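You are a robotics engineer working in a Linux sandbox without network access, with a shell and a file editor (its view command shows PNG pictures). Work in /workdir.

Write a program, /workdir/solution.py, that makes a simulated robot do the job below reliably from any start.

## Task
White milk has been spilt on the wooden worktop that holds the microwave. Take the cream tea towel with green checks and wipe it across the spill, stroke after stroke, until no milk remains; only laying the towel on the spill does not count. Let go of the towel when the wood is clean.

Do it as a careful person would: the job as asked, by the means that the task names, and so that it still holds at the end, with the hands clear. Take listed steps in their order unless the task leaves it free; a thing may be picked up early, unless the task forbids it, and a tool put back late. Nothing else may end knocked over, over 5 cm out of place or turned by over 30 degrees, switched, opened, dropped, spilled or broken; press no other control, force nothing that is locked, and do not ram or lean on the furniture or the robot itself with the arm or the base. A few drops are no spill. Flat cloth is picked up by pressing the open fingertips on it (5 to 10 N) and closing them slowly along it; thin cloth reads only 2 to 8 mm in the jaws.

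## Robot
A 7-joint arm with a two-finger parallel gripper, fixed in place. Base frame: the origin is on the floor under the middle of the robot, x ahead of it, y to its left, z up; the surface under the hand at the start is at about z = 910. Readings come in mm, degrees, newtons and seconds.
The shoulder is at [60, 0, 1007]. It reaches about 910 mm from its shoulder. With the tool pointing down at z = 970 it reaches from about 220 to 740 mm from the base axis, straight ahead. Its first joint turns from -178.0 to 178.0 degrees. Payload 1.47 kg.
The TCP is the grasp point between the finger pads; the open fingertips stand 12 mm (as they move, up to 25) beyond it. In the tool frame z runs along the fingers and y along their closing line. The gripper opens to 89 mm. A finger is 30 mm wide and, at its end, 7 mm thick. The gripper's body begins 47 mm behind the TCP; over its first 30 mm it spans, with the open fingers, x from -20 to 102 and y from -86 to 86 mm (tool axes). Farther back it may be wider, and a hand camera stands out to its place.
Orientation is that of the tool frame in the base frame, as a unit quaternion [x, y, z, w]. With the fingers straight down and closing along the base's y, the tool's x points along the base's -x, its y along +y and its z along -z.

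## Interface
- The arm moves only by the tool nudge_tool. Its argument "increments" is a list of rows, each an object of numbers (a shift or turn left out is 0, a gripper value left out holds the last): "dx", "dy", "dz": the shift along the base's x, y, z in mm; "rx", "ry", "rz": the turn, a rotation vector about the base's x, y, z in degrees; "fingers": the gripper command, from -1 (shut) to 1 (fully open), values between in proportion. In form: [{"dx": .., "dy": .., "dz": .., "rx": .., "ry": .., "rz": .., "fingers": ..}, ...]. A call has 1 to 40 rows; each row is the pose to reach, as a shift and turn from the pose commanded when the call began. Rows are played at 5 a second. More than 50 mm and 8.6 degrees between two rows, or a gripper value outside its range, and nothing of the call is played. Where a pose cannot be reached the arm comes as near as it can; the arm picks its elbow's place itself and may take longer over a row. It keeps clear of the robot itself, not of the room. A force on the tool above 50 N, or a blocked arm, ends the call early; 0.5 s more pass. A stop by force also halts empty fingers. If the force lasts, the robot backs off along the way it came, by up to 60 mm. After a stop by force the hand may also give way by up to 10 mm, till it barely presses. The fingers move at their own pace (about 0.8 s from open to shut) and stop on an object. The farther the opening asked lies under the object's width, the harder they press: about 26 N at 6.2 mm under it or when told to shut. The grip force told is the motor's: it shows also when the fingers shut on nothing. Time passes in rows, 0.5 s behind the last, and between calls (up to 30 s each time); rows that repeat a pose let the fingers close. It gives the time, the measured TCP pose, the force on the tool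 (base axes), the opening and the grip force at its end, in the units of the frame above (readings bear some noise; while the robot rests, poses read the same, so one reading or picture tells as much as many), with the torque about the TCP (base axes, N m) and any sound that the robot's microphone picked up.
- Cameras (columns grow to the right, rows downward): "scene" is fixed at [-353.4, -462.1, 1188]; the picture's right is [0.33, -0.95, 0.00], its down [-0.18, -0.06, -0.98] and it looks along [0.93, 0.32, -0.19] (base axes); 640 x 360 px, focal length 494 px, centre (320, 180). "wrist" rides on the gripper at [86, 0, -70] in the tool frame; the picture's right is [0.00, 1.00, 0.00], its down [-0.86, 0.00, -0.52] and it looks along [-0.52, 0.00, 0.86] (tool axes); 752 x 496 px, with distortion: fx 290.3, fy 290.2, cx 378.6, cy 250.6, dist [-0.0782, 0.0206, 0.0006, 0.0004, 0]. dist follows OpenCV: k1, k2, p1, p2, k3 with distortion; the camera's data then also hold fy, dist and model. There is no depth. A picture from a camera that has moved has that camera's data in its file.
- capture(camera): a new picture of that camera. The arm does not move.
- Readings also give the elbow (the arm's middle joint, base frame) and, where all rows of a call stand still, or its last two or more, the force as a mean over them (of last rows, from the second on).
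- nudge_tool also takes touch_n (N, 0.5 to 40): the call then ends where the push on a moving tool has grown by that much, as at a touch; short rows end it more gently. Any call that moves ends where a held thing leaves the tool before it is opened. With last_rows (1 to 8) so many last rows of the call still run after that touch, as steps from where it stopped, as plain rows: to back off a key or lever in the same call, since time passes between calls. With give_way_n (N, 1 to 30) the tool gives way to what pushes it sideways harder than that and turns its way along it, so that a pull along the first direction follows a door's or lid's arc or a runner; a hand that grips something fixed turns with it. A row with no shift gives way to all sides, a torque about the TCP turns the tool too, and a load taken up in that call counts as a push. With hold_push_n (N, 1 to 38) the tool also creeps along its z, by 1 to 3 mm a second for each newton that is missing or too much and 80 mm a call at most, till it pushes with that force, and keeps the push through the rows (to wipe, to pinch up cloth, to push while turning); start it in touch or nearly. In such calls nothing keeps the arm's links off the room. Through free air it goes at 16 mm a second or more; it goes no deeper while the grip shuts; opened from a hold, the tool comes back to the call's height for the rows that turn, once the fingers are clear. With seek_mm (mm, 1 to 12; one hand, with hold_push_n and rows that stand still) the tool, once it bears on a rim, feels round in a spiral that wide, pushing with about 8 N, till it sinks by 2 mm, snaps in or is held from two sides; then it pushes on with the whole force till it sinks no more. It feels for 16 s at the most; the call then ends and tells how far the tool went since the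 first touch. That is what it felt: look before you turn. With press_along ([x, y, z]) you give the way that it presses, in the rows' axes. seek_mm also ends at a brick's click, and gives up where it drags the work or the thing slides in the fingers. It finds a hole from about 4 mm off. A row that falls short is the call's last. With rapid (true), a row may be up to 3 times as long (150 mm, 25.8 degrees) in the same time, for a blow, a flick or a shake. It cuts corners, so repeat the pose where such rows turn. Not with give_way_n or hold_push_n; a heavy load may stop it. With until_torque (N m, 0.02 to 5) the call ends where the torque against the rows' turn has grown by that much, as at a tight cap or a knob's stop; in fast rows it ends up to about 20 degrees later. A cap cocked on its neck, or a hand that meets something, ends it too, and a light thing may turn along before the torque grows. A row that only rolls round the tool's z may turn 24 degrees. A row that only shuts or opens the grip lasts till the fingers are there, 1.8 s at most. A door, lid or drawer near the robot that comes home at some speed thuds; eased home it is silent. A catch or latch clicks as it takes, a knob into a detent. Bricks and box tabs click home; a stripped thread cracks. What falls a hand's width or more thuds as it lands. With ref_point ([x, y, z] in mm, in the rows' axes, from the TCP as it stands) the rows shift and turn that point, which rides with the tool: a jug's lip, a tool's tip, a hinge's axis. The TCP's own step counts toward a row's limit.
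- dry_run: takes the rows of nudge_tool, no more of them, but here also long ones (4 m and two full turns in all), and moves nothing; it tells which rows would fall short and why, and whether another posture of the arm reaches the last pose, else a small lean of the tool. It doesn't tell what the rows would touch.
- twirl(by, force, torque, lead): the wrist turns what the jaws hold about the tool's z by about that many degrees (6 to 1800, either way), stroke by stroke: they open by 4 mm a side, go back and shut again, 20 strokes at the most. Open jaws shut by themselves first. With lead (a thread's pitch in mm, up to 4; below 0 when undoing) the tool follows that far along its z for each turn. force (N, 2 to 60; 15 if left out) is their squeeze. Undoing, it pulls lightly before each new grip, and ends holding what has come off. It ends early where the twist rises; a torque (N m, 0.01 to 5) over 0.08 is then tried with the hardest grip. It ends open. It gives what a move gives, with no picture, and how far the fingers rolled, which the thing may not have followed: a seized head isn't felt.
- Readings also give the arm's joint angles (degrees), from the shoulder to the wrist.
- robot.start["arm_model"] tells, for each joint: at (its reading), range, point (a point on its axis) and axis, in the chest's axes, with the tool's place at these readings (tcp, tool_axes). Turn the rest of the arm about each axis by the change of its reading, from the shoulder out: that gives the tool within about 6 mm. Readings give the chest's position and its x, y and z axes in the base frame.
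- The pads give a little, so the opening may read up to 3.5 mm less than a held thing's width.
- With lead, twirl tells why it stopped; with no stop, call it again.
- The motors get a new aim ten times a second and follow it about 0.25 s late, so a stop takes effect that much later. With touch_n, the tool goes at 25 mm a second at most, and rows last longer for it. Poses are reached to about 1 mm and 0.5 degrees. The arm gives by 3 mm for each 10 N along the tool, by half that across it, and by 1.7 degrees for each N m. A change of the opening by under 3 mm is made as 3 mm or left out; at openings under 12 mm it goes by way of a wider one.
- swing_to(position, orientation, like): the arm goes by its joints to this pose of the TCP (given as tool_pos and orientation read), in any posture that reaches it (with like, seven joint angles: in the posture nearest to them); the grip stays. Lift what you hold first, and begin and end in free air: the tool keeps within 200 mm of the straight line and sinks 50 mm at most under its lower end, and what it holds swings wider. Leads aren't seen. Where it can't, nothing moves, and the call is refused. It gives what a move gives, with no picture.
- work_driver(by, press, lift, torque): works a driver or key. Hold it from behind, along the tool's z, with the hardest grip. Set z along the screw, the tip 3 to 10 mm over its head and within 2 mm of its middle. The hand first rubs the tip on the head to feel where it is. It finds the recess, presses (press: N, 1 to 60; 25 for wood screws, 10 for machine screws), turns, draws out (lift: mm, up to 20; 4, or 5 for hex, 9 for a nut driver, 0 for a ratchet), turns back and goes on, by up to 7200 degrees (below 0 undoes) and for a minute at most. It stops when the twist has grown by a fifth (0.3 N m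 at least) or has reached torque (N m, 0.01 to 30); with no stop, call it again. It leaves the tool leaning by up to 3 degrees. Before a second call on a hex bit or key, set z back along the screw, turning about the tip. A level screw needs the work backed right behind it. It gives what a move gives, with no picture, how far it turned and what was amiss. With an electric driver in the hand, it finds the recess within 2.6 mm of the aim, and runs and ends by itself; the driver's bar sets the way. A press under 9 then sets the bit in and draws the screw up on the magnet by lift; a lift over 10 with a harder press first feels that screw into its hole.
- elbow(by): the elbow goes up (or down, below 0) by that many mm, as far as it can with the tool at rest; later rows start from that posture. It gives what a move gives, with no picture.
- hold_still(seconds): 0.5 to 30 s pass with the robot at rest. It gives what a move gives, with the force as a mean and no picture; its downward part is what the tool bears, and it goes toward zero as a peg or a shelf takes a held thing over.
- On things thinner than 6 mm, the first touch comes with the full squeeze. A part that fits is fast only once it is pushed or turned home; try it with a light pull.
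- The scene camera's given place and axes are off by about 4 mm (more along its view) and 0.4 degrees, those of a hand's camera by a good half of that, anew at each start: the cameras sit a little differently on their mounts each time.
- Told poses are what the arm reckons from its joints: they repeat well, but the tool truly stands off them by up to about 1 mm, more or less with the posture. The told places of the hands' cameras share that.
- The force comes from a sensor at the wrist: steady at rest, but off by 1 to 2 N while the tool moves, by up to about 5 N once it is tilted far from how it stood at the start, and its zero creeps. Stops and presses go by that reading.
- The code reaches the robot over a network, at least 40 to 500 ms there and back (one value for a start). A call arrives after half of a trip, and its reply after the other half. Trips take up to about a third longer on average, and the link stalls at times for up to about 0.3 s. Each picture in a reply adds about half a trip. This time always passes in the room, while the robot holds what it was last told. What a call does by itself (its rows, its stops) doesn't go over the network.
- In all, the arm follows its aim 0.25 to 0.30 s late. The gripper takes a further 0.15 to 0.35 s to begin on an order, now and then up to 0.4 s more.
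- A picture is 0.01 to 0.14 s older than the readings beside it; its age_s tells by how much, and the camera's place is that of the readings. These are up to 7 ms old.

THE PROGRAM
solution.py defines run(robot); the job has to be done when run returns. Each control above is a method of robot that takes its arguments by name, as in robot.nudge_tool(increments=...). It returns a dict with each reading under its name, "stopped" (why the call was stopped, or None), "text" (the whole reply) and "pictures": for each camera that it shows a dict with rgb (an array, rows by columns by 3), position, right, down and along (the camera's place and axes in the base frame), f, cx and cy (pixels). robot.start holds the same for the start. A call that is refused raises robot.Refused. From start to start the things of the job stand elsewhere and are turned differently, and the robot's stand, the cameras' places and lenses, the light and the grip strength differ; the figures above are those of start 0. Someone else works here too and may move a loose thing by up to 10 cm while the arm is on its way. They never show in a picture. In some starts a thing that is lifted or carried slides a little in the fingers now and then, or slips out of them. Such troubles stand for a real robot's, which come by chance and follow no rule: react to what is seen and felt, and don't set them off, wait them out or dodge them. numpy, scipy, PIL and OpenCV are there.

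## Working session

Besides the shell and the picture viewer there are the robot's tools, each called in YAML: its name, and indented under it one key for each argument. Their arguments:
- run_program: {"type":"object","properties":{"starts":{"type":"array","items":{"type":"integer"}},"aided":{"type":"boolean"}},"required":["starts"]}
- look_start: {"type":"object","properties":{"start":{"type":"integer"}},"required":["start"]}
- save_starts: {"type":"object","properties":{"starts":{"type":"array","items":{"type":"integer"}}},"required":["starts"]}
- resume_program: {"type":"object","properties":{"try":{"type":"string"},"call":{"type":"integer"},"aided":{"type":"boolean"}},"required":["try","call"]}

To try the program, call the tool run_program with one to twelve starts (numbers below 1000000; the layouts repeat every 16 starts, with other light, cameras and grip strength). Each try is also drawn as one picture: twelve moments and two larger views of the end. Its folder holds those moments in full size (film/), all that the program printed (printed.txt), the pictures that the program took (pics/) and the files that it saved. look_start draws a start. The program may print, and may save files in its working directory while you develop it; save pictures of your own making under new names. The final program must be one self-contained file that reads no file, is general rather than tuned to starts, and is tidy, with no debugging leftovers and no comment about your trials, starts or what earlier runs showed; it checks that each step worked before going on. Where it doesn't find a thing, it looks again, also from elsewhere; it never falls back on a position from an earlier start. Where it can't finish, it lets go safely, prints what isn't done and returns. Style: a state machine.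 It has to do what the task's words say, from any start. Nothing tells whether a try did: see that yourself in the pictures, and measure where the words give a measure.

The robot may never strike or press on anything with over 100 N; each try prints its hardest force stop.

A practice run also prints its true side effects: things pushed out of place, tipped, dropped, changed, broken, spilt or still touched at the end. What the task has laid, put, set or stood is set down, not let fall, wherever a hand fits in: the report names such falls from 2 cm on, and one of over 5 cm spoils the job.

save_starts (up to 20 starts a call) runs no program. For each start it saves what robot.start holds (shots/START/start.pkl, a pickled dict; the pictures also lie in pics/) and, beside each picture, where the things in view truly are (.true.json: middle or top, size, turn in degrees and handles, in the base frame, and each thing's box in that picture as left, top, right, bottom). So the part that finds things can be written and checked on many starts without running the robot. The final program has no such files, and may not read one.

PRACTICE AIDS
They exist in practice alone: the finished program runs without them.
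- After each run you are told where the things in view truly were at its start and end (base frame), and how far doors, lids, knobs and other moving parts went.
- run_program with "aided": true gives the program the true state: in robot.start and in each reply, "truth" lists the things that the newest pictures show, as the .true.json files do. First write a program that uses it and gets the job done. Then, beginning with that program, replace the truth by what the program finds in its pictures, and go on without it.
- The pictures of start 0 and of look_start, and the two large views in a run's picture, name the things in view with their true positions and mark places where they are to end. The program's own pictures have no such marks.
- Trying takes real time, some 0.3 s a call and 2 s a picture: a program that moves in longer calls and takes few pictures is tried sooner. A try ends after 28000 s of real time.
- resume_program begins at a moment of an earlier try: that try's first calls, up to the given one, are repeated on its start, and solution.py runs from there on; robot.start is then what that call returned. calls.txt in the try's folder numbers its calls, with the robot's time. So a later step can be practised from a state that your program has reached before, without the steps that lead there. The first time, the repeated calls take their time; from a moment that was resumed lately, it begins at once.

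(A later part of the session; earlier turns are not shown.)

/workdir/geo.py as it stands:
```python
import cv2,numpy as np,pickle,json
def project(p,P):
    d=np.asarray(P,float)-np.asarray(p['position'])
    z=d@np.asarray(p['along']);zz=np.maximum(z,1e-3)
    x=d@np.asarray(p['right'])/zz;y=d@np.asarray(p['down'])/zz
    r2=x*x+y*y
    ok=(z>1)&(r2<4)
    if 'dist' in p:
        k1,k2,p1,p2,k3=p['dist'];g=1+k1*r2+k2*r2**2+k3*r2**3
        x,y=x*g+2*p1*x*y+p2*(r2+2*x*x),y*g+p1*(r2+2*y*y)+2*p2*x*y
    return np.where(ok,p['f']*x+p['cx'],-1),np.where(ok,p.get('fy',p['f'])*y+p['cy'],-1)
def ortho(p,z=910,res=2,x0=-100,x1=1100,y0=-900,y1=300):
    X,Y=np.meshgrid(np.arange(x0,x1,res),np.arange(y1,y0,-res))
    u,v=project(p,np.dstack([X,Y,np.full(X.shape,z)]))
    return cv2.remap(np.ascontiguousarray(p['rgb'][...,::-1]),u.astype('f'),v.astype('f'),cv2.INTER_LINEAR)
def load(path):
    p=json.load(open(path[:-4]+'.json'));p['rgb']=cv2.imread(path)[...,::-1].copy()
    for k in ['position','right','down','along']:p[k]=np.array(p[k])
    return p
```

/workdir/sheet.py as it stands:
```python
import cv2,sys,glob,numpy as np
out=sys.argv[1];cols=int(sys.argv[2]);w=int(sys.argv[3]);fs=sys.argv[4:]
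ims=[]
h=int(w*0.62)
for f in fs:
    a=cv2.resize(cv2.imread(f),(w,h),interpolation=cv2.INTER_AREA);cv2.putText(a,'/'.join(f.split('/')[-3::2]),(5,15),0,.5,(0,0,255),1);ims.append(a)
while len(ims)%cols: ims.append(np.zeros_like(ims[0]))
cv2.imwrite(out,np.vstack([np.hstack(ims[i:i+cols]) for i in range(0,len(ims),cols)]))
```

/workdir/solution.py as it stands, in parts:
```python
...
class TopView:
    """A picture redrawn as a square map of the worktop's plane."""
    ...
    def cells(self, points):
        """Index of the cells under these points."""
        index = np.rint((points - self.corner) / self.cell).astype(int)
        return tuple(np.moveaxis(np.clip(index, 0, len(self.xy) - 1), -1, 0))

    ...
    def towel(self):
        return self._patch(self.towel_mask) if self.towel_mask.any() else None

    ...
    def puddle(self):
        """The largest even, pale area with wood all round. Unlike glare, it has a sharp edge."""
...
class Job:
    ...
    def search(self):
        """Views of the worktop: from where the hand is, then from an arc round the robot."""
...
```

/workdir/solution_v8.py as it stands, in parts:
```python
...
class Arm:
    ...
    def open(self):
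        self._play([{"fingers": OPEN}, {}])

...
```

run_program:
  starts: [1600,2417,3218,4819,6420,8021,9622,11223,12824,14425,16026,17627]

```text
start 1600: the program ran to its end; ended at 72 s after 38 calls; force stops 0; side effects: none; picture: runs/010_start1600/film.png
truly, at the start (base frame, mm): tea towel middle [266.0, -385.0, 913.0], its own corners [[94.0, -357.0, 911.0], [100.0, -360.0, 913.0], [100.0, -360.0, 915.0], [102.0, -352.0, 917.0]], 26% lying open
truly, at the end (base frame, mm): tea towel middle [276.0, -379.0, 926.0], its own corners [[269.0, -279.0, 911.0], [265.0, -285.0, 911.0], [246.0, -310.0, 911.0], [233.0, -317.0, 912.0]], 14% lying open; lid middle [159.0, -512.0, 1120.0], turned -115.0 degrees; water bottle middle [159.0, -512.0, 1016.0], turned -115.0 degrees
   0.0 s  FIND_SPILL
milk at [ 513. -187.]
   5.3 s  FIND_TOWEL
towel at [ 258. -377.]
   7.7 s  APPROACH
  10.9 s  GRASP
  21.2 s  WIPE
  53.3 s  INSPECT
  57.5 s  PUT_DOWN
  67.8 s  VERIFY
Done: the wood is clean and the towel is let go.

start 2417: the program ran to its end; ended at 76 s after 39 calls; force stops 0; side effects: none; picture: runs/010_start2417/film.png
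truly, at the start (base frame, mm): tea towel middle [266.0, -456.0, 913.0], its own corners [[94.0, -428.0, 911.0], [100.0, -431.0, 913.0], [100.0, -431.0, 915.0], [102.0, -423.0, 917.0]], 26% lying open; lid middle [209.0, -633.0, 1120.0], turned -115.0 degrees; water bottle middle [209.0, -633.0, 1016.0], turned -115.0 degrees
truly, at the end (base frame, mm): tea towel middle [274.0, -450.0, 925.0], its own corners [[242.0, -366.0, 911.0], [238.0, -370.0, 912.0], [215.0, -390.0, 911.0], [215.0, -388.0, 912.0]], 15% lying open; lid middle [209.0, -633.0, 1120.0], turned -115.0 degrees; water bottle middle [209.0, -633.0, 1016.0], turned -115.0 degrees
   0.0 s  FIND_SPILL
milk at [ 517. -262.]
   5.4 s  FIND_TOWEL
towel at [ 256. -453.]
   7.9 s  APPROACH
  11.3 s  GRASP
  21.6 s  WIPE
  54.9 s  INSPECT
  59.9 s  PUT_DOWN
  70.9 s  VERIFY
Done: the wood is clean and the towel is let go.

start 3218: the program ran to its end; ended at 78 s after 39 calls; force stops 0; side effects: none; picture: runs/010_start3218/film.png
truly, at the start (base frame, mm): tea towel middle [301.0, -420.0, 913.0], its own corners [[130.0, -392.0, 911.0], [136.0, -395.0, 913.0], [135.0, -395.0, 915.0], [137.0, -388.0, 917.0]], 26% lying open; lid middle [253.0, -606.0, 1120.0], turned -115.0 degrees; water bottle middle [253.0, -606.0, 1016.0], turned -115.0 degrees
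truly, at the end (base frame, mm): tea towel middle [305.0, -414.0, 926.0], its own corners [[292.0, -324.0, 911.0], [267.0, -330.0, 911.0], [274.0, -337.0, 911.0], [264.0, -341.0, 911.0]], 13% lying open; lid middle [253.0, -606.0, 1120.0], turned -115.0 degrees; water bottle middle [253.0, -606.0, 1016.0], turned -115.0 degrees
truly, parts that move: top counter drawer slides from 0 (shut) to 475 (open) mm: 0 at the start, 0 to 0 on the way, 0 at the end; second counter drawer slides from 0 (shut) to 475 (open) mm: 0 at the start, 0 to 0 on the way, 0 at the end; third counter drawer slides from 0 (shut) to 475 (open) mm: 0 at the start, 0 to 0 on the way, 0 at the end
   0.0 s  FIND_SPILL
milk at [ 551. -224.]
   6.6 s  FIND_TOWEL
towel at [ 293. -415.]
   9.3 s  APPROACH
  12.9 s  GRASP
  22.9 s  WIPE
  56.9 s  INSPECT
  61.4 s  PUT_DOWN
  72.3 s  VERIFY
Done: the wood is clean and the towel is let go.

start 4819: the program ran to its end; ended at 73 s after 39 calls; force stops 0; side effects: none; picture: runs/010_start4819/film.png
truly, at the start (base frame, mm): tea towel middle [372.0, -420.0, 913.0], its own corners [[200.0, -392.0, 911.0], [206.0, -395.0, 913.0], [206.0, -395.0, 915.0], [208.0, -387.0, 917.0]], 26% lying open; lid middle [318.0, -600.0, 1120.0], turned -115.0 degrees; water bottle middle [318.0, -600.0, 1016.0], turned -115.0 degrees; microwave door middle [39.0, -751.0, 1051.0], turned to 0.0 degrees (shut 0.0, open 100.0)
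truly, at the end (base frame, mm): tea towel middle [381.0, -412.0, 926.0], its own corners [[377.0, -327.0, 911.0], [374.0, -331.0, 912.0], [332.0, -339.0, 911.0], [331.0, -366.0, 912.0]], 13% lying open; lid middle [318.0, -600.0, 1120.0], turned -115.0 degrees; water bottle middle [318.0, -600.0, 1016.0], turned -115.0 degrees
truly, parts that move: microwave door turns from 0 (shut) to 100 (open) degrees: 0 at the start, 0 to 0 on the way, 0 at the end; top counter drawer slides from 0 (shut) to 475 (open) mm: 0 at the start, 0 to 0 on the way, 0 at the end
   0.0 s  FIND_SPILL
milk at [ 621. -224.]
   6.2 s  FIND_TOWEL
towel at [ 364. -415.]
   8.5 s  APPROACH
  11.8 s  GRASP
  21.0 s  WIPE
  52.9 s  INSPECT
  57.3 s  PUT_DOWN
  68.0 s  VERIFY
Done: the wood is clean and the towel is let go.

start 6420: the program ran to its end; ended at 77 s after 38 calls; force stops 0; side effects: none; picture: runs/010_start6420/film.png
truly, at the start (base frame, mm): tea towel middle [301.0, -420.0, 913.0], its own corners [[130.0, -392.0, 911.0], [136.0, -395.0, 913.0], [135.0, -395.0, 915.0], [137.0, -388.0, 917.0]], 26% lying open
truly, at the end (base frame, mm): tea towel middle [315.0, -410.0, 926.0], its own corners [[309.0, -315.0, 911.0], [300.0, -322.0, 911.0], [276.0, -344.0, 911.0], [272.0, -346.0, 912.0]], 14% lying open
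   0.0 s  FIND_SPILL
milk at [ 549. -223.]
   6.5 s  FIND_TOWEL
towel at [ 293. -414.]
   9.3 s  APPROACH
  12.9 s  GRASP
  23.2 s  WIPE
  57.0 s  INSPECT
  60.6 s  PUT_DOWN
  72.0 s  VERIFY
Done: the wood is clean and the towel is let go.

start 8021: the program ran to its end; ended at 75 s after 37 calls; force stops 0; side effects: none; picture: runs/010_start8021/film.png
truly, at the start (base frame, mm): tea towel middle [301.0, -350.0, 913.0], its own corners [[130.0, -322.0, 911.0], [136.0, -325.0, 913.0], [135.0, -324.0, 915.0], [137.0, -317.0, 917.0]], 26% lying open
truly, at the end (base frame, mm): tea towel middle [306.0, -342.0, 926.0], its own corners [[251.0, -265.0, 911.0], [249.0, -272.0, 911.0], [251.0, -275.0, 911.0], [240.0, -278.0, 911.0]], 14% lying open; lid middle [334.0, -616.0, 1120.0], turned -115.0 degrees
truly, parts that move: top counter drawer slides from 0 (shut) to 475 (open) mm: 0 at the start, 0 to 0 on the way, 0 at the end; second counter drawer slides from 0 (shut) to 475 (open) mm: 0 at the start, 0 to 0 on the way, 0 at the end
   0.0 s  FIND_SPILL
milk at [ 547. -153.]
   5.3 s  FIND_TOWEL
towel at [ 291. -342.]
   8.5 s  APPROACH
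  12.5 s  GRASP
  23.0 s  WIPE
  56.1 s  INSPECT
  59.5 s  PUT_DOWN
  69.9 s  VERIFY
Done: the wood is clean and the towel is let go.

start 9622: the program ran to its end; ended at 79 s after 38 calls; force stops 0; side effects: none; picture: runs/010_start9622/film.png
truly, at the start (base frame, mm): tea towel middle [266.0, -385.0, 913.0], its own corners [[94.0, -357.0, 911.0], [100.0, -360.0, 913.0], [100.0, -360.0, 915.0], [102.0, -352.0, 917.0]], 26% lying open; top counter drawer middle [603.0, -139.0, 778.0], slid to 0.0 (shut 0.0, open 475.0)
truly, at the end (base frame, mm): tea towel middle [263.0, -379.0, 926.0], its own corners [[243.0, -304.0, 911.0], [241.0, -301.0, 912.0], [228.0, -326.0, 911.0], [216.0, -360.0, 914.0]], 13% lying open; lid middle [185.0, -539.0, 1120.0], turned -115.0 degrees; water bottle middle [185.0, -539.0, 1016.0], turned -115.0 degrees
truly, parts that move: top counter drawer slides from 0 (shut) to 475 (open) mm: 0 at the start, 0 to 0 on the way, 0 at the end
   0.0 s  FIND_SPILL
milk at [ 512. -191.]
   6.8 s  FIND_TOWEL
towel at [ 254. -380.]
   9.6 s  APPROACH
  13.3 s  GRASP
  22.6 s  WIPE
  56.7 s  INSPECT
  60.4 s  PUT_DOWN
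  71.8 s  VERIFY
Done: the wood is clean and the towel is let go.

start 11223: the program ran to its end; ended at 75 s after 40 calls; force stops 0; side effects: none; picture: runs/010_start11223/film.png
truly, at the start (base frame, mm): tea towel middle [301.0, -350.0, 913.0], its own corners [[130.0, -322.0, 911.0], [136.0, -325.0, 913.0], [135.0, -324.0, 915.0], [137.0, -317.0, 917.0]], 26% lying open
truly, at the end (base frame, mm): tea towel middle [304.0, -337.0, 928.0], its own corners [[275.0, -273.0, 911.0], [279.0, -275.0, 912.0], [255.0, -283.0, 914.0], [228.0, -298.0, 915.0]], 14% lying open; lid middle [160.0, -443.0, 1120.0], turned -115.0 degrees; water bottle middle [160.0, -443.0, 1016.0], turned -115.0 degrees
   0.0 s  FIND_SPILL
milk at [ 547. -154.]
   7.2 s  FIND_TOWEL
towel at [ 289. -343.]
   9.6 s  APPROACH
  12.7 s  GRASP
  22.1 s  WIPE
  54.9 s  INSPECT
  59.9 s  PUT_DOWN
  70.5 s  VERIFY
Done: the wood is clean and the towel is let go.

start 12824: the program ran to its end; ended at 74 s after 39 calls; force stops 0; side effects: none; picture: runs/010_start12824/film.png
truly, at the start (base frame, mm): tea towel middle [337.0, -456.0, 913.0], its own corners [[165.0, -428.0, 911.0], [171.0, -431.0, 913.0], [170.0, -430.0, 915.0], [173.0, -423.0, 917.0]], 26% lying open; water bottle middle [188.0, -542.0, 1016.0], turned -115.0 degrees
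truly, at the end (base frame, mm): tea towel middle [352.0, -446.0, 928.0], its own corners [[339.0, -354.0, 911.0], [341.0, -362.0, 912.0], [319.0, -372.0, 912.0], [311.0, -375.0, 911.0]], 13% lying open; lid middle [188.0, -542.0, 1120.0], turned -115.0 degrees; water bottle middle [188.0, -542.0, 1016.0], turned -115.0 degrees
   0.0 s  FIND_SPILL
milk at [ 589. -261.]
   6.7 s  FIND_TOWEL
towel at [ 334. -452.]
   8.9 s  APPROACH
  12.2 s  GRASP
  21.5 s  WIPE
  53.9 s  INSPECT
  58.3 s  PUT_DOWN
  69.0 s  VERIFY
Done: the wood is clean and the towel is let go.

start 14425: the program ran to its end; ended at 77 s after 41 calls; force stops 0; side effects: none; picture: runs/010_start14425/film.png
truly, at the start (base frame, mm): tea towel middle [301.0, -491.0, 913.0], its own corners [[130.0, -463.0, 911.0], [136.0, -466.0, 913.0], [135.0, -466.0, 915.0], [137.0, -458.0, 917.0]], 26% lying open; lid middle [242.0, -666.0, 1120.0], turned -115.0 degrees; water bottle middle [242.0, -666.0, 1016.0], turned -115.0 degrees; microwave door middle [-32.0, -822.0, 1051.0], turned to 0.0 degrees (shut 0.0, open 100.0)
truly, at the end (base frame, mm): tea towel middle [298.0, -488.0, 928.0], its own corners [[285.0, -431.0, 911.0], [252.0, -425.0, 911.0], [243.0, -443.0, 911.0], [249.0, -440.0, 914.0]], 13% lying open; water bottle middle [242.0, -666.0, 1016.0], turned -115.0 degrees
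truly, parts that move: microwave door turns from 0 (shut) to 100 (open) degrees: 0 at the start, 0 to 0 on the way, 0 at the end
   0.0 s  FIND_SPILL
milk at [ 547. -298.]
   6.1 s  FIND_TOWEL
towel at [ 291. -487.]
   8.9 s  APPROACH
  12.3 s  GRASP
  21.3 s  WIPE
  53.9 s  INSPECT
  60.3 s  PUT_DOWN
  71.8 s  VERIFY
Done: the wood is clean and the towel is let go.

start 16026: the program ran to its end; ended at 73 s after 39 calls; force stops 0; side effects: none; picture: runs/010_start16026/film.png
truly, at the start (base frame, mm): tea towel middle [301.0, -420.0, 913.0], its own corners [[130.0, -392.0, 911.0], [136.0, -395.0, 913.0], [135.0, -395.0, 915.0], [137.0, -388.0, 917.0]], 26% lying open; lid middle [161.0, -514.0, 1120.0], turned -115.0 degrees; water bottle middle [161.0, -514.0, 1016.0], turned -115.0 degrees; microwave door middle [-32.0, -751.0, 1051.0], turned to 0.0 degrees (shut 0.0, open 100.0)
truly, at the end (base frame, mm): tea towel middle [309.0, -414.0, 926.0], its own corners [[287.0, -352.0, 911.0], [283.0, -359.0, 913.0], [284.0, -364.0, 911.0], [273.0, -371.0, 911.0]], 13% lying open; lid middle [161.0, -514.0, 1120.0], turned -115.0 degrees; water bottle middle [161.0, -514.0, 1016.0], turned -115.0 degrees
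truly, parts that move: microwave door turns from 0 (shut) to 100 (open) degrees: 0 at the start, 0 to 0 on the way, 0 at the end
   0.0 s  FIND_SPILL
milk at [ 552. -224.]
   6.7 s  FIND_TOWEL
towel at [ 294. -414.]
   9.0 s  APPROACH
  12.2 s  GRASP
  21.2 s  WIPE
  53.5 s  INSPECT
  57.7 s  PUT_DOWN
  68.2 s  VERIFY
Done: the wood is clean and the towel is let go.

start 17627: the program ran to its end; ended at 74 s after 38 calls; force stops 0; side effects: none; picture: runs/010_start17627/film.png
truly, at the start (base frame, mm): tea towel middle [301.0, -420.0, 913.0], its own corners [[130.0, -392.0, 911.0], [136.0, -395.0, 913.0], [135.0, -395.0, 915.0], [137.0, -388.0, 917.0]], 26% lying open
truly, at the end (base frame, mm): tea towel middle [315.0, -413.0, 927.0], its own corners [[325.0, -312.0, 911.0], [319.0, -324.0, 913.0], [283.0, -351.0, 912.0], [283.0, -348.0, 914.0]], 13% lying open; lid middle [244.0, -676.0, 1120.0], turned -115.0 degrees
   0.0 s  FIND_SPILL
milk at [ 553. -224.]
   6.7 s  FIND_TOWEL
towel at [ 295. -414.]
   9.0 s  APPROACH
  12.1 s  GRASP
  22.4 s  WIPE
  54.7 s  INSPECT
  59.0 s  PUT_DOWN
  69.5 s  VERIFY
Done: the wood is clean and the towel is let go.
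```

```bash
cd /workdir && cat > ba.py <<'E'
import solution as S,numpy as np,glob,cv2,sys,re
from geo import load
def W(f): return dict(load(f),camera='wrist')
tiles=[]
for d in sorted(glob.glob(f'runs/{sys.argv[1]}_start*')):
    fs=sorted(glob.glob(d+'/pics/*wrist.png'));ps=[W(f) for f in fs]
    ih=[i for i,p in enumerate(ps) if p['position'][2]<1060][0]
    c=np.array([float(x) for x in re.search(r'milk at \[(.*)\]',open(d+'/printed.txt').read()).group(1).split()])
    pair=[]
    for p,t in ((ps[ih-2],'before'),(ps[-1],'after')):
        v=S.TopView(p,c,155,1.0);o=np.ascontiguousarray(np.rot90(v.rgb[...,::-1].clip(0,255))).astype('u1')
        cv2.putText(o,d[14:]+' '+t,(4,300),0,.5,(0,0,200));pair.append(o)
    tiles.append(np.hstack(pair))
cv2.imwrite('v/s.png',np.vstack([np.hstack(tiles[i:i+3]) for i in range(0,len(tiles),3)]))
E
python3 ba.py 010; python3 sheet.py v/b.png 3 620 $(for d in runs/010_start*; do ls $d/pics/*_wrist.png | tail -1; done)
```

```text
(no output)
```

View /workdir/v/s.png

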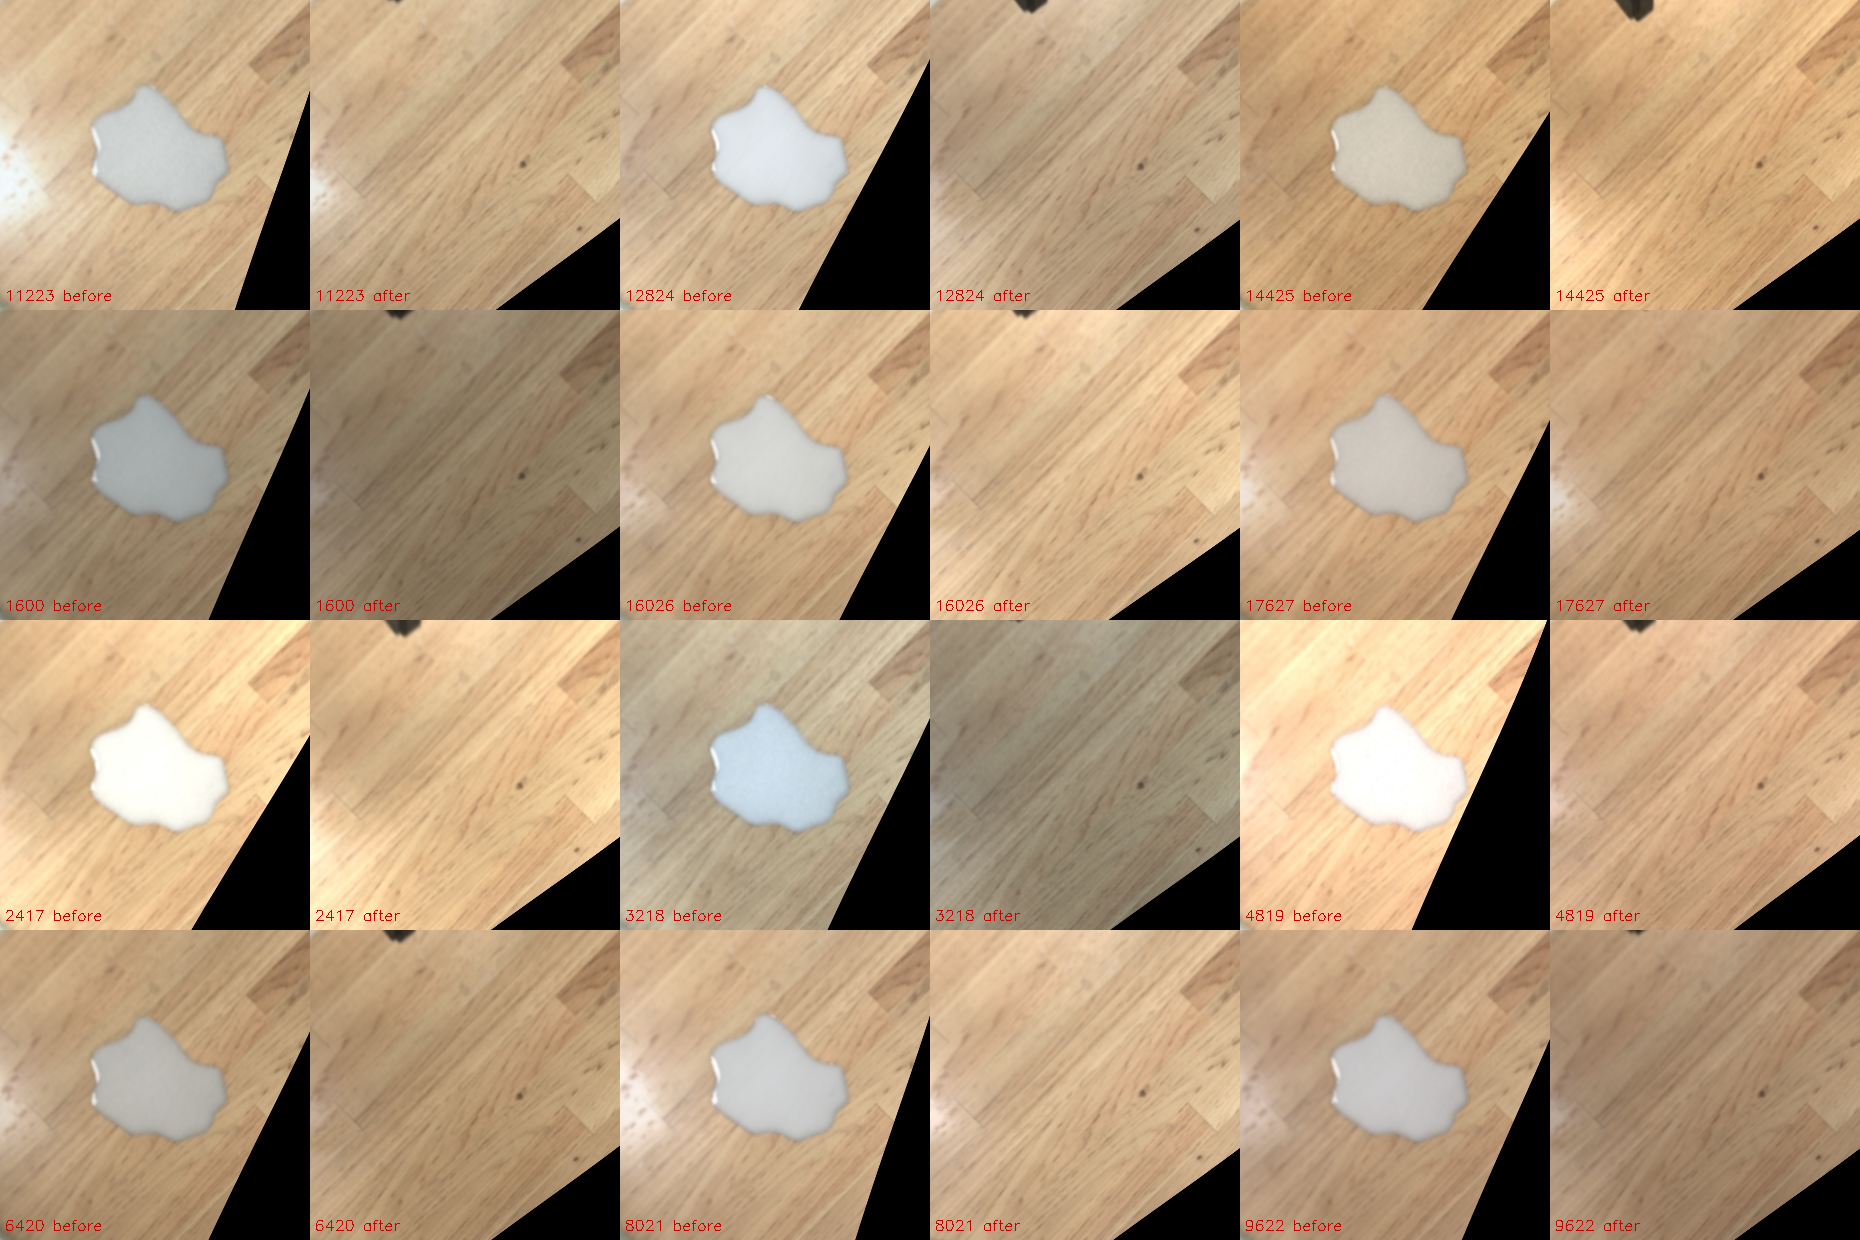

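View /workdir/v/b.png

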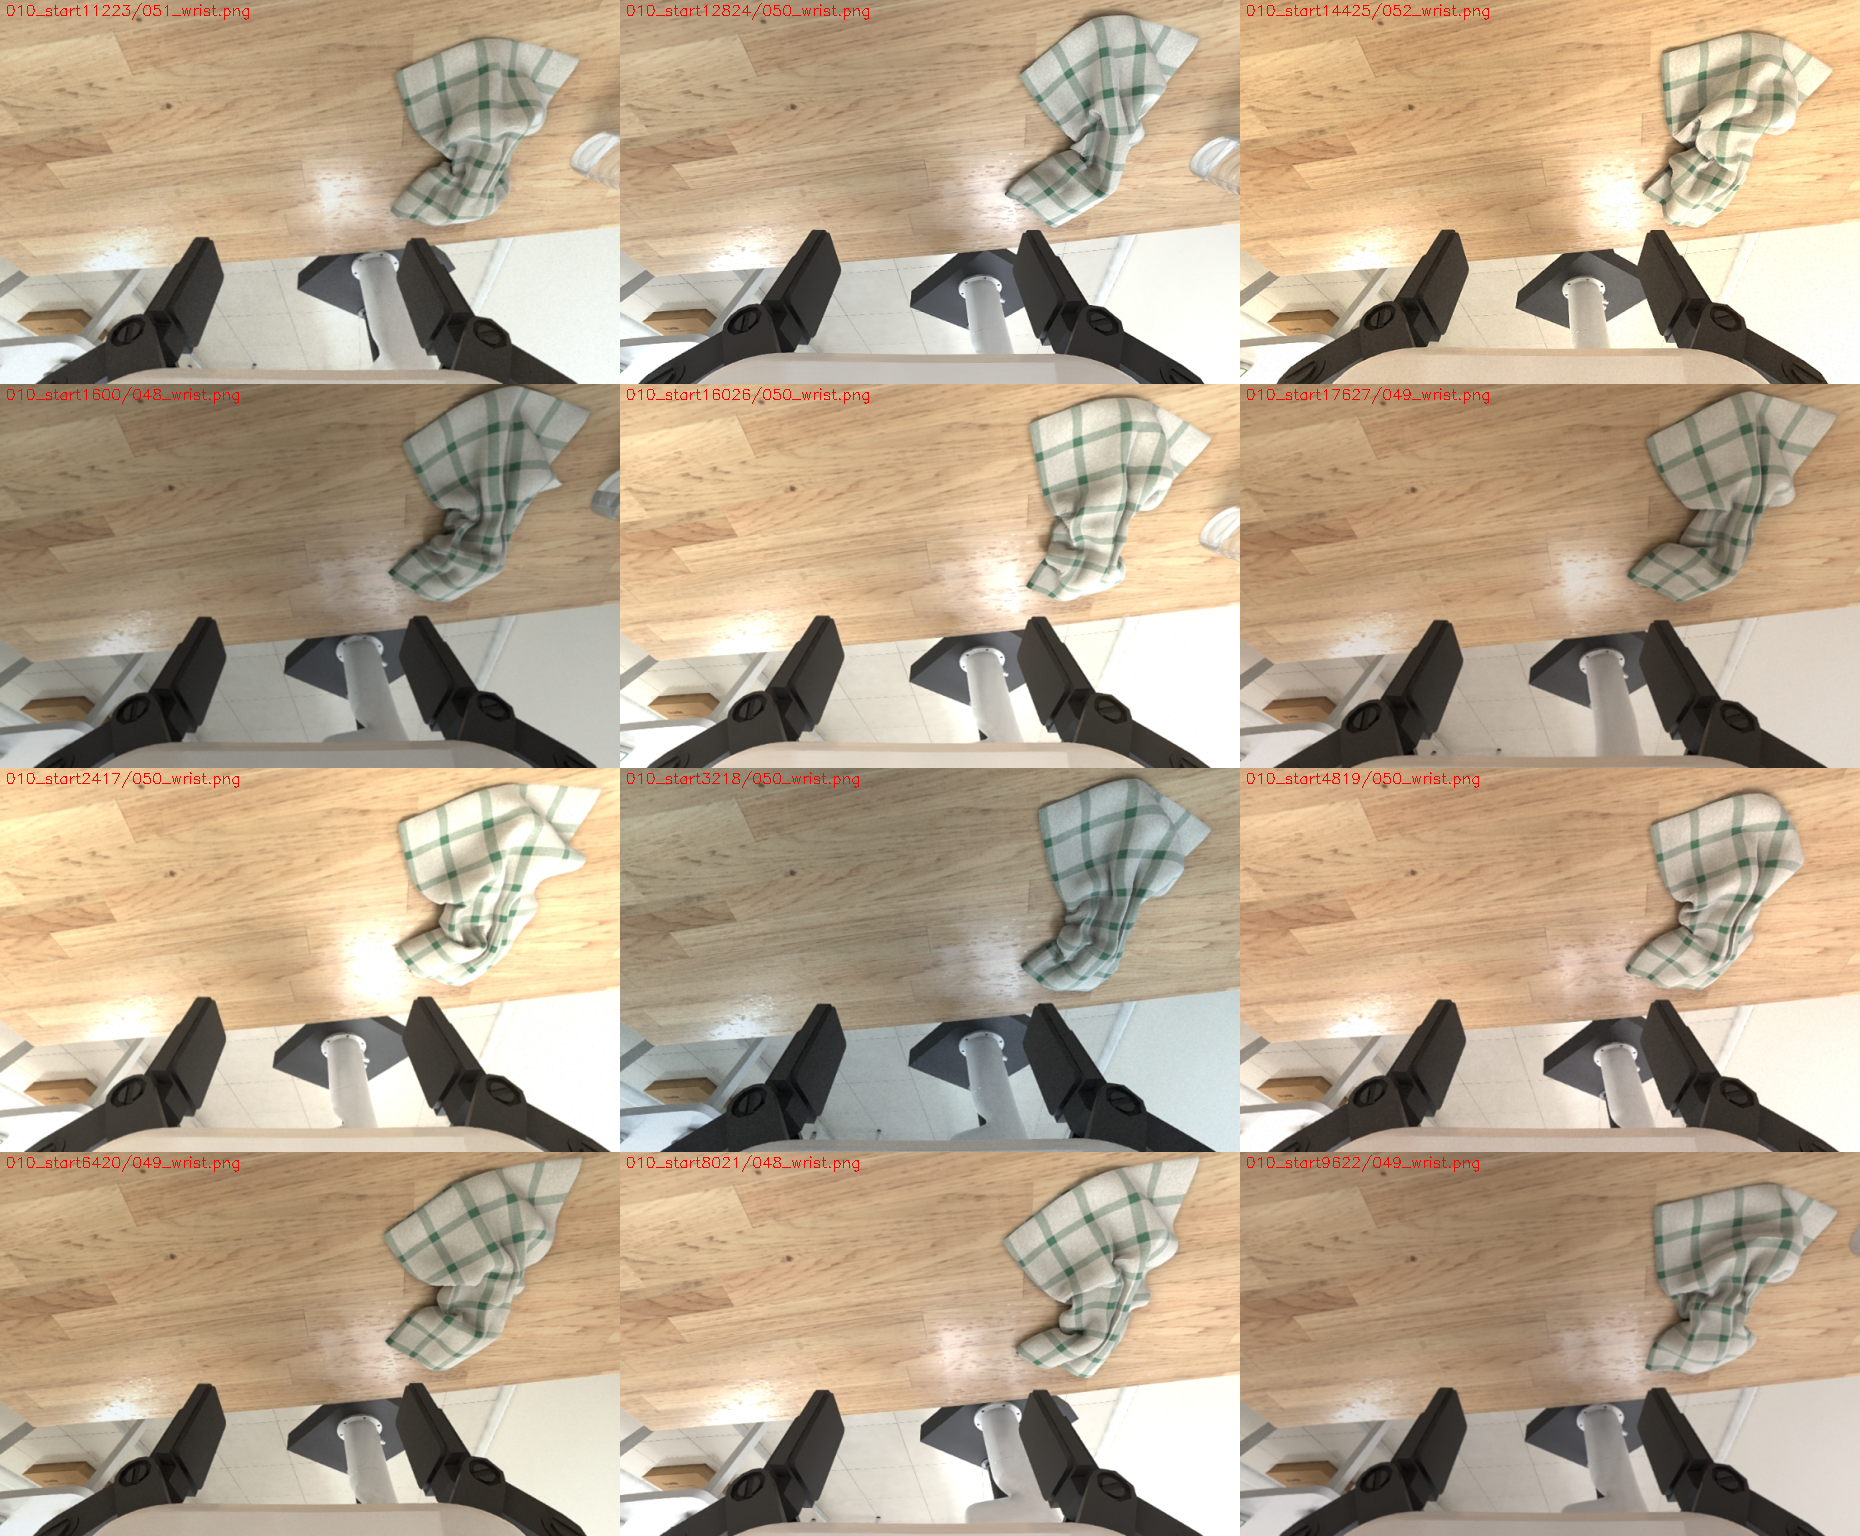

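View /workdir/runs/010_start12824/film.png

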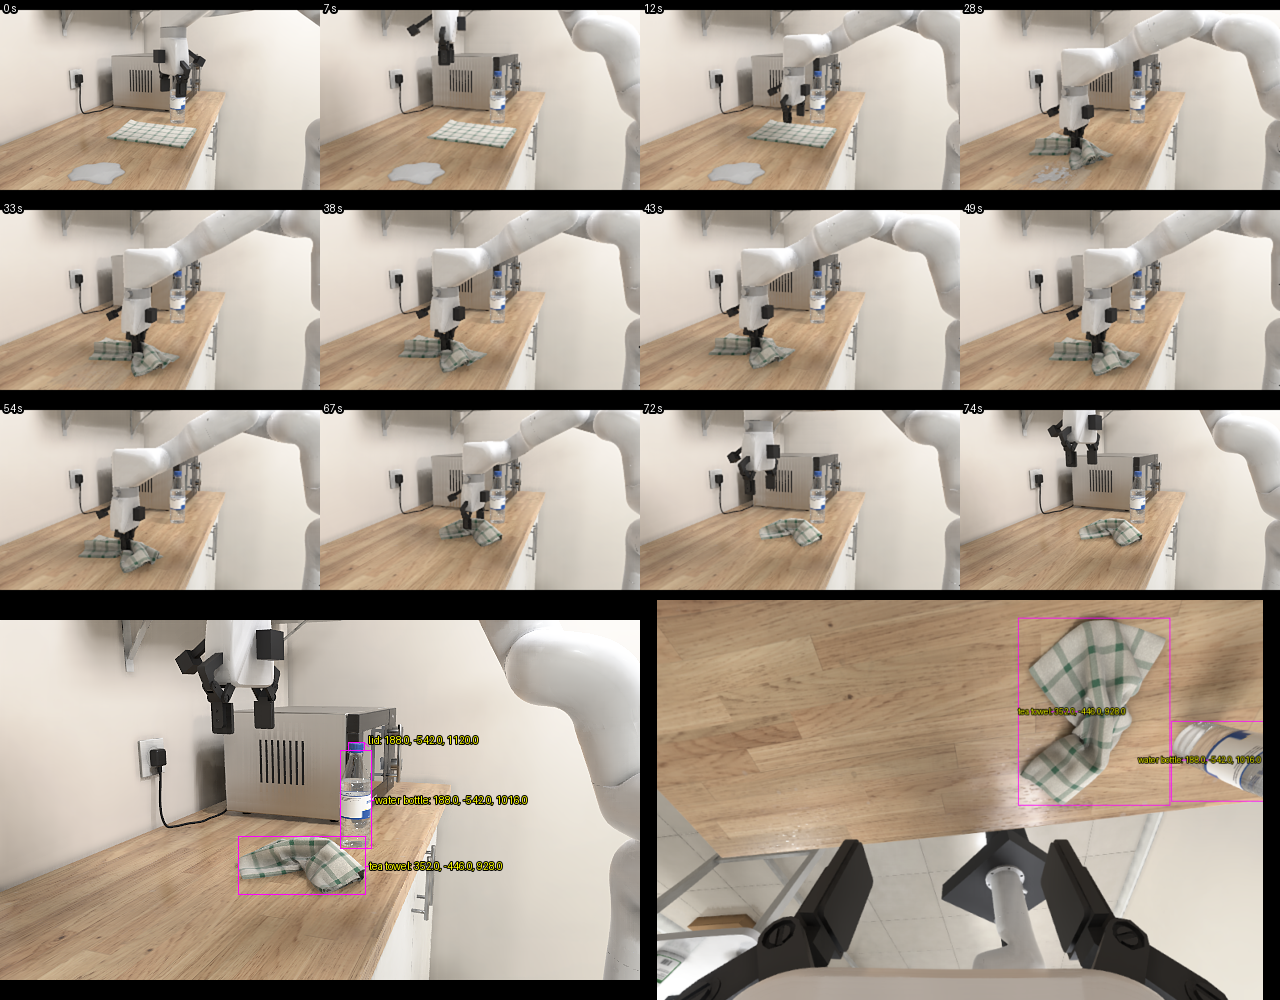

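save_starts:
  starts: [20012,20013,20014,20015,31004,31005,31006,31007,42012,42013,42014,42015,53004,53005,53006,53007,64012,64013,64014,64015]

```text
shots/20012: start.pkl, pics/000_scene.true.json, pics/000_wrist.true.json
shots/20013: start.pkl, pics/000_scene.true.json, pics/000_wrist.true.json
shots/20014: start.pkl, pics/000_scene.true.json, pics/000_wrist.true.json
shots/20015: start.pkl, pics/000_scene.true.json, pics/000_wrist.true.json
shots/31004: start.pkl, pics/000_scene.true.json, pics/000_wrist.true.json
shots/31005: start.pkl, pics/000_scene.true.json, pics/000_wrist.true.json
shots/31006: start.pkl, pics/000_scene.true.json, pics/000_wrist.true.json
shots/31007: start.pkl, pics/000_scene.true.json, pics/000_wrist.true.json
shots/42012: start.pkl, pics/000_scene.true.json, pics/000_wrist.true.json
shots/42013: start.pkl, pics/000_scene.true.json, pics/000_wrist.true.json
shots/42014: start.pkl, pics/000_scene.true.json, pics/000_wrist.true.json
shots/42015: start.pkl, pics/000_scene.true.json, pics/000_wrist.true.json
shots/53004: start.pkl, pics/000_scene.true.json, pics/000_wrist.true.json
shots/53005: start.pkl, pics/000_scene.true.json, pics/000_wrist.true.json
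shots/53006: start.pkl, pics/000_scene.true.json, pics/000_wrist.true.json
shots/53007: start.pkl, pics/000_scene.true.json, pics/000_wrist.true.json
shots/64012: start.pkl, pics/000_scene.true.json, pics/000_wrist.true.json
shots/64013: start.pkl, pics/000_scene.true.json, pics/000_wrist.true.json
shots/64014: start.pkl, pics/000_scene.true.json, pics/000_wrist.true.json
shots/64015: start.pkl, pics/000_scene.true.json, pics/000_wrist.true.json
```

save_starts:
  starts: [700000,700001,700002,700003,700004,700005,700006,700007,700008,700009,700010,700011,700012,700013,700014,700015,700016,700017,700018,700019]

```text
shots/700000: start.pkl, pics/000_scene.true.json, pics/000_wrist.true.json
shots/700001: start.pkl, pics/000_scene.true.json, pics/000_wrist.true.json
shots/700002: start.pkl, pics/000_scene.true.json, pics/000_wrist.true.json
shots/700003: start.pkl, pics/000_scene.true.json, pics/000_wrist.true.json
shots/700004: start.pkl, pics/000_scene.true.json, pics/000_wrist.true.json
shots/700005: start.pkl, pics/000_scene.true.json, pics/000_wrist.true.json
shots/700006: start.pkl, pics/000_scene.true.json, pics/000_wrist.true.json
shots/700007: start.pkl, pics/000_scene.true.json, pics/000_wrist.true.json
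shots/700008: start.pkl, pics/000_scene.true.json, pics/000_wrist.true.json
shots/700009: start.pkl, pics/000_scene.true.json, pics/000_wrist.true.json
shots/700010: start.pkl, pics/000_scene.true.json, pics/000_wrist.true.json
shots/700011: start.pkl, pics/000_scene.true.json, pics/000_wrist.true.json
shots/700012: start.pkl, pics/000_scene.true.json, pics/000_wrist.true.json
shots/700013: start.pkl, pics/000_scene.true.json, pics/000_wrist.true.json
shots/700014: start.pkl, pics/000_scene.true.json, pics/000_wrist.true.json
shots/700015: start.pkl, pics/000_scene.true.json, pics/000_wrist.true.json
shots/700016: start.pkl, pics/000_scene.true.json, pics/000_wrist.true.json
shots/700017: start.pkl, pics/000_scene.true.json, pics/000_wrist.true.json
shots/700018: start.pkl, pics/000_scene.true.json, pics/000_wrist.true.json
shots/700019: start.pkl, pics/000_scene.true.json, pics/000_wrist.true.json
```

save_starts:
  starts: [900004,900005,900006,900007,900008,900009,900010,900011,900012,900013,900014,900015,900016,900017,900018,900019,900020,900021,900022,900023]

```text
shots/900004: start.pkl, pics/000_scene.true.json, pics/000_wrist.true.json
shots/900005: start.pkl, pics/000_scene.true.json, pics/000_wrist.true.json
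shots/900006: start.pkl, pics/000_scene.true.json, pics/000_wrist.true.json
shots/900007: start.pkl, pics/000_scene.true.json, pics/000_wrist.true.json
shots/900008: start.pkl, pics/000_scene.true.json, pics/000_wrist.true.json
shots/900009: start.pkl, pics/000_scene.true.json, pics/000_wrist.true.json
shots/900010: start.pkl, pics/000_scene.true.json, pics/000_wrist.true.json
shots/900011: start.pkl, pics/000_scene.true.json, pics/000_wrist.true.json
shots/900012: start.pkl, pics/000_scene.true.json, pics/000_wrist.true.json
shots/900013: start.pkl, pics/000_scene.true.json, pics/000_wrist.true.json
shots/900014: start.pkl, pics/000_scene.true.json, pics/000_wrist.true.json
shots/900015: start.pkl, pics/000_scene.true.json, pics/000_wrist.true.json
shots/900016: start.pkl, pics/000_scene.true.json, pics/000_wrist.true.json
shots/900017: start.pkl, pics/000_scene.true.json, pics/000_wrist.true.json
shots/900018: start.pkl, pics/000_scene.true.json, pics/000_wrist.true.json
shots/900019: start.pkl, pics/000_scene.true.json, pics/000_wrist.true.json
shots/900020: start.pkl, pics/000_scene.true.json, pics/000_wrist.true.json
shots/900021: start.pkl, pics/000_scene.true.json, pics/000_wrist.true.json
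shots/900022: start.pkl, pics/000_scene.true.json, pics/000_wrist.true.json
shots/900023: start.pkl, pics/000_scene.true.json, pics/000_wrist.true.json
```

```bash
cd /workdir && cat > t11.py <<'E'
import solution as S,numpy as np,glob,cv2,json,pickle,re
home={}
def truth(s):
    for k in [s,s%16]:
        for c in ('scene','wrist'):
            t=json.load(open(f'shots/{k}/pics/000_{c}.true.json'))
            t=t if isinstance(t,list) else t.get('things',t)
            for o in (t if isinstance(t,list) else [dict(v,name=n) for n,v in t.items()]):
                if 'towel' in json.dumps(o): return np.array(o['middle'][:2])
tiles=[]
for s in sorted(int(d[6:]) for d in glob.glob('shots/*')):
    if s<100: continue
    st=pickle.load(open(f'shots/{s}/start.pkl','rb'));T=truth(s);out=[]
    for c in ('wrist','scene'):
        v=S.TopView(dict(st['pictures'][c],camera=c));t,p=v.towel(),v.puddle()
        f=lambda x,q:('%3.0f'%np.linalg.norm(x.centre-q) if x else '  -')+('v' if v.seen[v.cells(q)] else ' ')
        out.append(f"{c[0]}: T{f(t,T)} P{f(p,T+[247,197])}")
        if c=='wrist':
            w=np.median(v.rgb[v.wood],axis=0).round();ex=f'wood {w} clip {(v.rgb[v.seen][:,0]>247).mean():.2f} con {v.contrast:.2f}'
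    print(s,s%16,*out,ex)
    o=cv2.resize(np.ascontiguousarray(st['pictures']['wrist']['rgb'][...,::-1]),(188,124));cv2.putText(o,str(s),(2,12),0,.45,(0,0,255));tiles.append(o)
cv2.imwrite('v/s.png',np.vstack([np.hstack(tiles[i:i+10]) for i in range(0,60,10)]))
E
python3 t11.py
```

```text
Traceback (most recent call last):
  File "/workdir/t11.py", line 13, in <module>
    st=pickle.load(open(f'shots/{s}/start.pkl','rb'));T=truth(s);out=[]
                                                        ~~~~~^^^
  File "/workdir/t11.py", line 9, in truth
    if 'towel' in json.dumps(o): return np.array(o['middle'][:2])
                                                 ~^^^^^^^^^^
KeyError: 'middle'
```

View /workdir/v/s.png

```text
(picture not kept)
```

```bash
cd /workdir && head -c 400 shots/0/pics/000_scene.true.json | tr -d ' \n'; echo; sed -i "s/np.array(o\['middle'\]\[:2\])/np.array([v for k,v in o.items() if isinstance(v,list) and len(v)==3 and 900<v[2]<930][0][:2])/" t11.py && python3 t11.py
```

```text
{"time_s":0.0,"things":[{"name":"teatowel","centre":[266.0,-385.0,913.0],"corners":[[436.0,-414.0,911.0],[239.0,-217.0,911.0],[94.0,-357.0,911.0],[294.0,-552.0,911.0]],"top_z":924.0,"own_corners":[[94.0,-357.0,911.0],[100.0,-360.0,913.0],[100.0,-360.0,915.0],[102.0,-352.0,917.0]],"lies_open":0.26,"box":[291,255,499,360]},{"name":"lid","centre":[159.0
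20012 12 w: T  4v P 19v s: T 14v P 13v wood [211. 176. 135.] clip 0.04 con 0.16
20013 13 w: T 45v P 21  s: T 15v P 17v wood [203. 172. 137.] clip 0.00 con 0.16
20014 14 w: T 76  P  7v s: T  8v P  5v wood [203. 179. 145.] clip 0.00 con 0.17
20015 15 w: T 61v P  5v s: T 10v P  6v wood [184. 150. 113.] clip 0.00 con 0.16
31004 12 w: T 87  P  8v s: T 43v P 11v wood [184. 160. 129.] clip 0.00 con 0.16
31005 13 w: T 56  P  5v s: T 20v P  9v wood [180. 148. 113.] clip 0.00 con 0.16
31006 14 w: T  -  P  7v s: T 28v P 16v wood [196. 167. 134.] clip 0.00 con 0.16
31007 15 w: T 41v P  7v s: T 10v P  1v wood [179. 155. 125.] clip 0.00 con 0.17
42012 12 w: T 43v P  2v s: T 22v P 11v wood [202. 173. 133.] clip 0.00 con 0.17
42013 13 w: T 12v P 29  s: T 16v P  9v wood [252. 224. 181.] clip 0.42 con 0.16
42014 14 w: T 71  P 10v s: T 20v P  8v wood [215. 176. 133.] clip 0.02 con 0.16
42015 15 w: T  3v P  -  s: T  8v P  9v wood [209. 167. 122.] clip 0.03 con 0.16
53004 12 w: T 34v P  3v s: T 10v P  8v wood [183. 164. 138.] clip 0.00 con 0.16
53005 13 w: T  5v P  6v s: T  7v P 13v wood [232. 190. 147.] clip 0.15 con 0.16
53006 14 w: T 80  P 14v s: T 26v P 17v wood [196. 163. 127.] clip 0.00 con 0.16
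53007 15 w: T  6v P  -  s: T 15v P  5v wood [186. 163. 129.] clip 0.00 con 0.17
64012 12 w: T  1v P 25v s: T 12v P 25v wood [195. 158. 116.] clip 0.00 con 0.16
64013 13 w: T  2v P  3v s: T 17v P 16v wood [219. 173. 130.] clip 0.08 con 0.16
64014 14 w: T  4v P 14v s: T 14v P  8v wood [184. 169. 135.] clip 0.00 con 0.16
64015 15 w: T 77  P  3v s: T 10v P  2v wood [199. 162. 124.] clip 0.02 con 0.16
700000 0 w: T 49v P  4v s: T 22v P 17v wood [201. 171. 135.] clip 0.00 con 0.16
700001 1 w: T 25v P  1v s: T  9v P  8v wood [228. 191. 151.] clip 0.15 con 0.17
700002 2 w: T  1v P  3v s: T 22v P 10v wood [197. 171. 136.] clip 0.00 con 0.16
700003 3 w: T  3v P  3v s: T  3v P 20v wood [218. 175. 132.] clip 0.01 con 0.16
700004 4 w: T  3v P  3v s: T 16v P 12v wood [195. 171. 136.] clip 0.01 con 0.16
700005 5 w: T 22v P  5v s: T 40v P 13v wood [187. 153. 118.] clip 0.00 con 0.16
700006 6 w: T  3v P  -  s: T 12v P 25v wood [167. 139. 111.] clip 0.00 con 0.16
700007 7 w: T 23v P  2v s: T 19v P 10v wood [180. 149. 115.] clip 0.00 con 0.17
700008 8 w: T 35v P  1v s: T  5v P  4v wood [179. 146. 114.] clip 0.00 con 0.16
700009 9 w: T  3v P  5v s: T 33v P 12v wood [171. 143. 107.] clip 0.00 con 0.16
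700010 10 w: T  2v P 35  s: T 23v P  9v wood [175. 151. 113.] clip 0.00 con 0.16
700011 11 w: T  8v P  4v s: T 16v P 26v wood [204. 177. 139.] clip 0.00 con 0.16
700012 12 w: T 12v P  -  s: T 42v P 22v wood [211. 182. 145.] clip 0.01 con 0.16
700013 13 w: T 50  P 42  s: T 32v P 29v wood [198. 165. 125.] clip 0.00 con 0.16
700014 14 w: T 79  P  5v s: T 15v P  6v wood [216. 189. 151.] clip 0.03 con 0.16
700015 15 w: T 45v P  5v s: T 17v P 13v wood [170. 151. 117.] clip 0.00 con 0.16
700016 0 w: T 28v P 13v s: T 14v P  6v wood [199. 169. 132.] clip 0.03 con 0.16
700017 1 w: T 14v P  5v s: T 17v P 11v wood [227. 187. 144.] clip 0.11 con 0.17
700018 2 w: T  3v P  5v s: T 26v P 29v wood [205. 168. 128.] clip 0.00 con 0.16
700019 3 w: T  8v P  9v s: T 50v P  -v wood [207. 175. 142.] clip 0.03 con 0.16
900004 4 w: T  2v P 34  s: T 15v P  5v wood [204. 172. 136.] clip 0.00 con 0.16
900005 5 w: T  4v P  -  s: T  9v P 22v wood [203. 177. 146.] clip 0.00 con 0.16
900006 6 w: T  5v P  5v s: T 22v P  3v wood [200. 168. 132.] clip 0.03 con 0.17
900007 7 w: T  4v P  4v s: T 28v P 13v wood [216. 182. 144.] clip 0.07 con 0.16
900008 8 w: T  6v P  7v s: T  4v P  7v wood [226. 189. 147.] clip 0.12 con 0.16
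900009 9 w: T 22v P  2v s: T 24v P 14v wood [194. 166. 136.] clip 0.00 con 0.16
900010 10 w: T  4v P 27  s: T  5v P  2v wood [203. 170. 131.] clip 0.02 con 0.16
900011 11 w: T  -  P  2v s: T 47v P 19v wood [211. 177. 140.] clip 0.00 con 0.16
900012 12 w: T 69  P  -  s: T 26v P 11v wood [236. 195. 152.] clip 0.22 con 0.15
900013 13 w: T  6v P  -  s: T 12v P  4v wood [239. 199. 153.] clip 0.22 con 0.16
900014 14 w: T  8v P  -  s: T 12v P  9v wood [210. 169. 126.] clip 0.04 con 0.16
900015 15 w: T  5v P 26  s: T  3v P  5v wood [190. 160. 126.] clip 0.04 con 0.17
900016 0 w: T110  P  4v s: T 20v P 10v wood [200. 167. 130.] clip 0.00 con 0.16
900017 1 w: T  5v P  6v s: T 28v P 18v wood [185. 160. 131.] clip 0.00 con 0.16
900018 2 w: T 27v P  6v s: T 13v P 25v wood [176. 142. 108.] clip 0.00 con 0.16
900019 3 w: T  5v P  3v s: T  9v P 10v wood [192. 163. 128.] clip 0.00 con 0.16
900020 4 w: T  1v P 27v s: T 11v P 19v wood [203. 175. 139.] clip 0.00 con 0.16
900021 5 w: T 52  P  6v s: T 26v P  9v wood [207. 168. 133.] clip 0.01 con 0.16
900022 6 w: T  1v P  -  s: T 21v P  5v wood [205. 170. 132.] clip 0.00 con 0.16
900023 7 w: T 47v P  2v s: T 24v P 20v wood [186. 160. 124.] clip 0.00 con 0.16
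```

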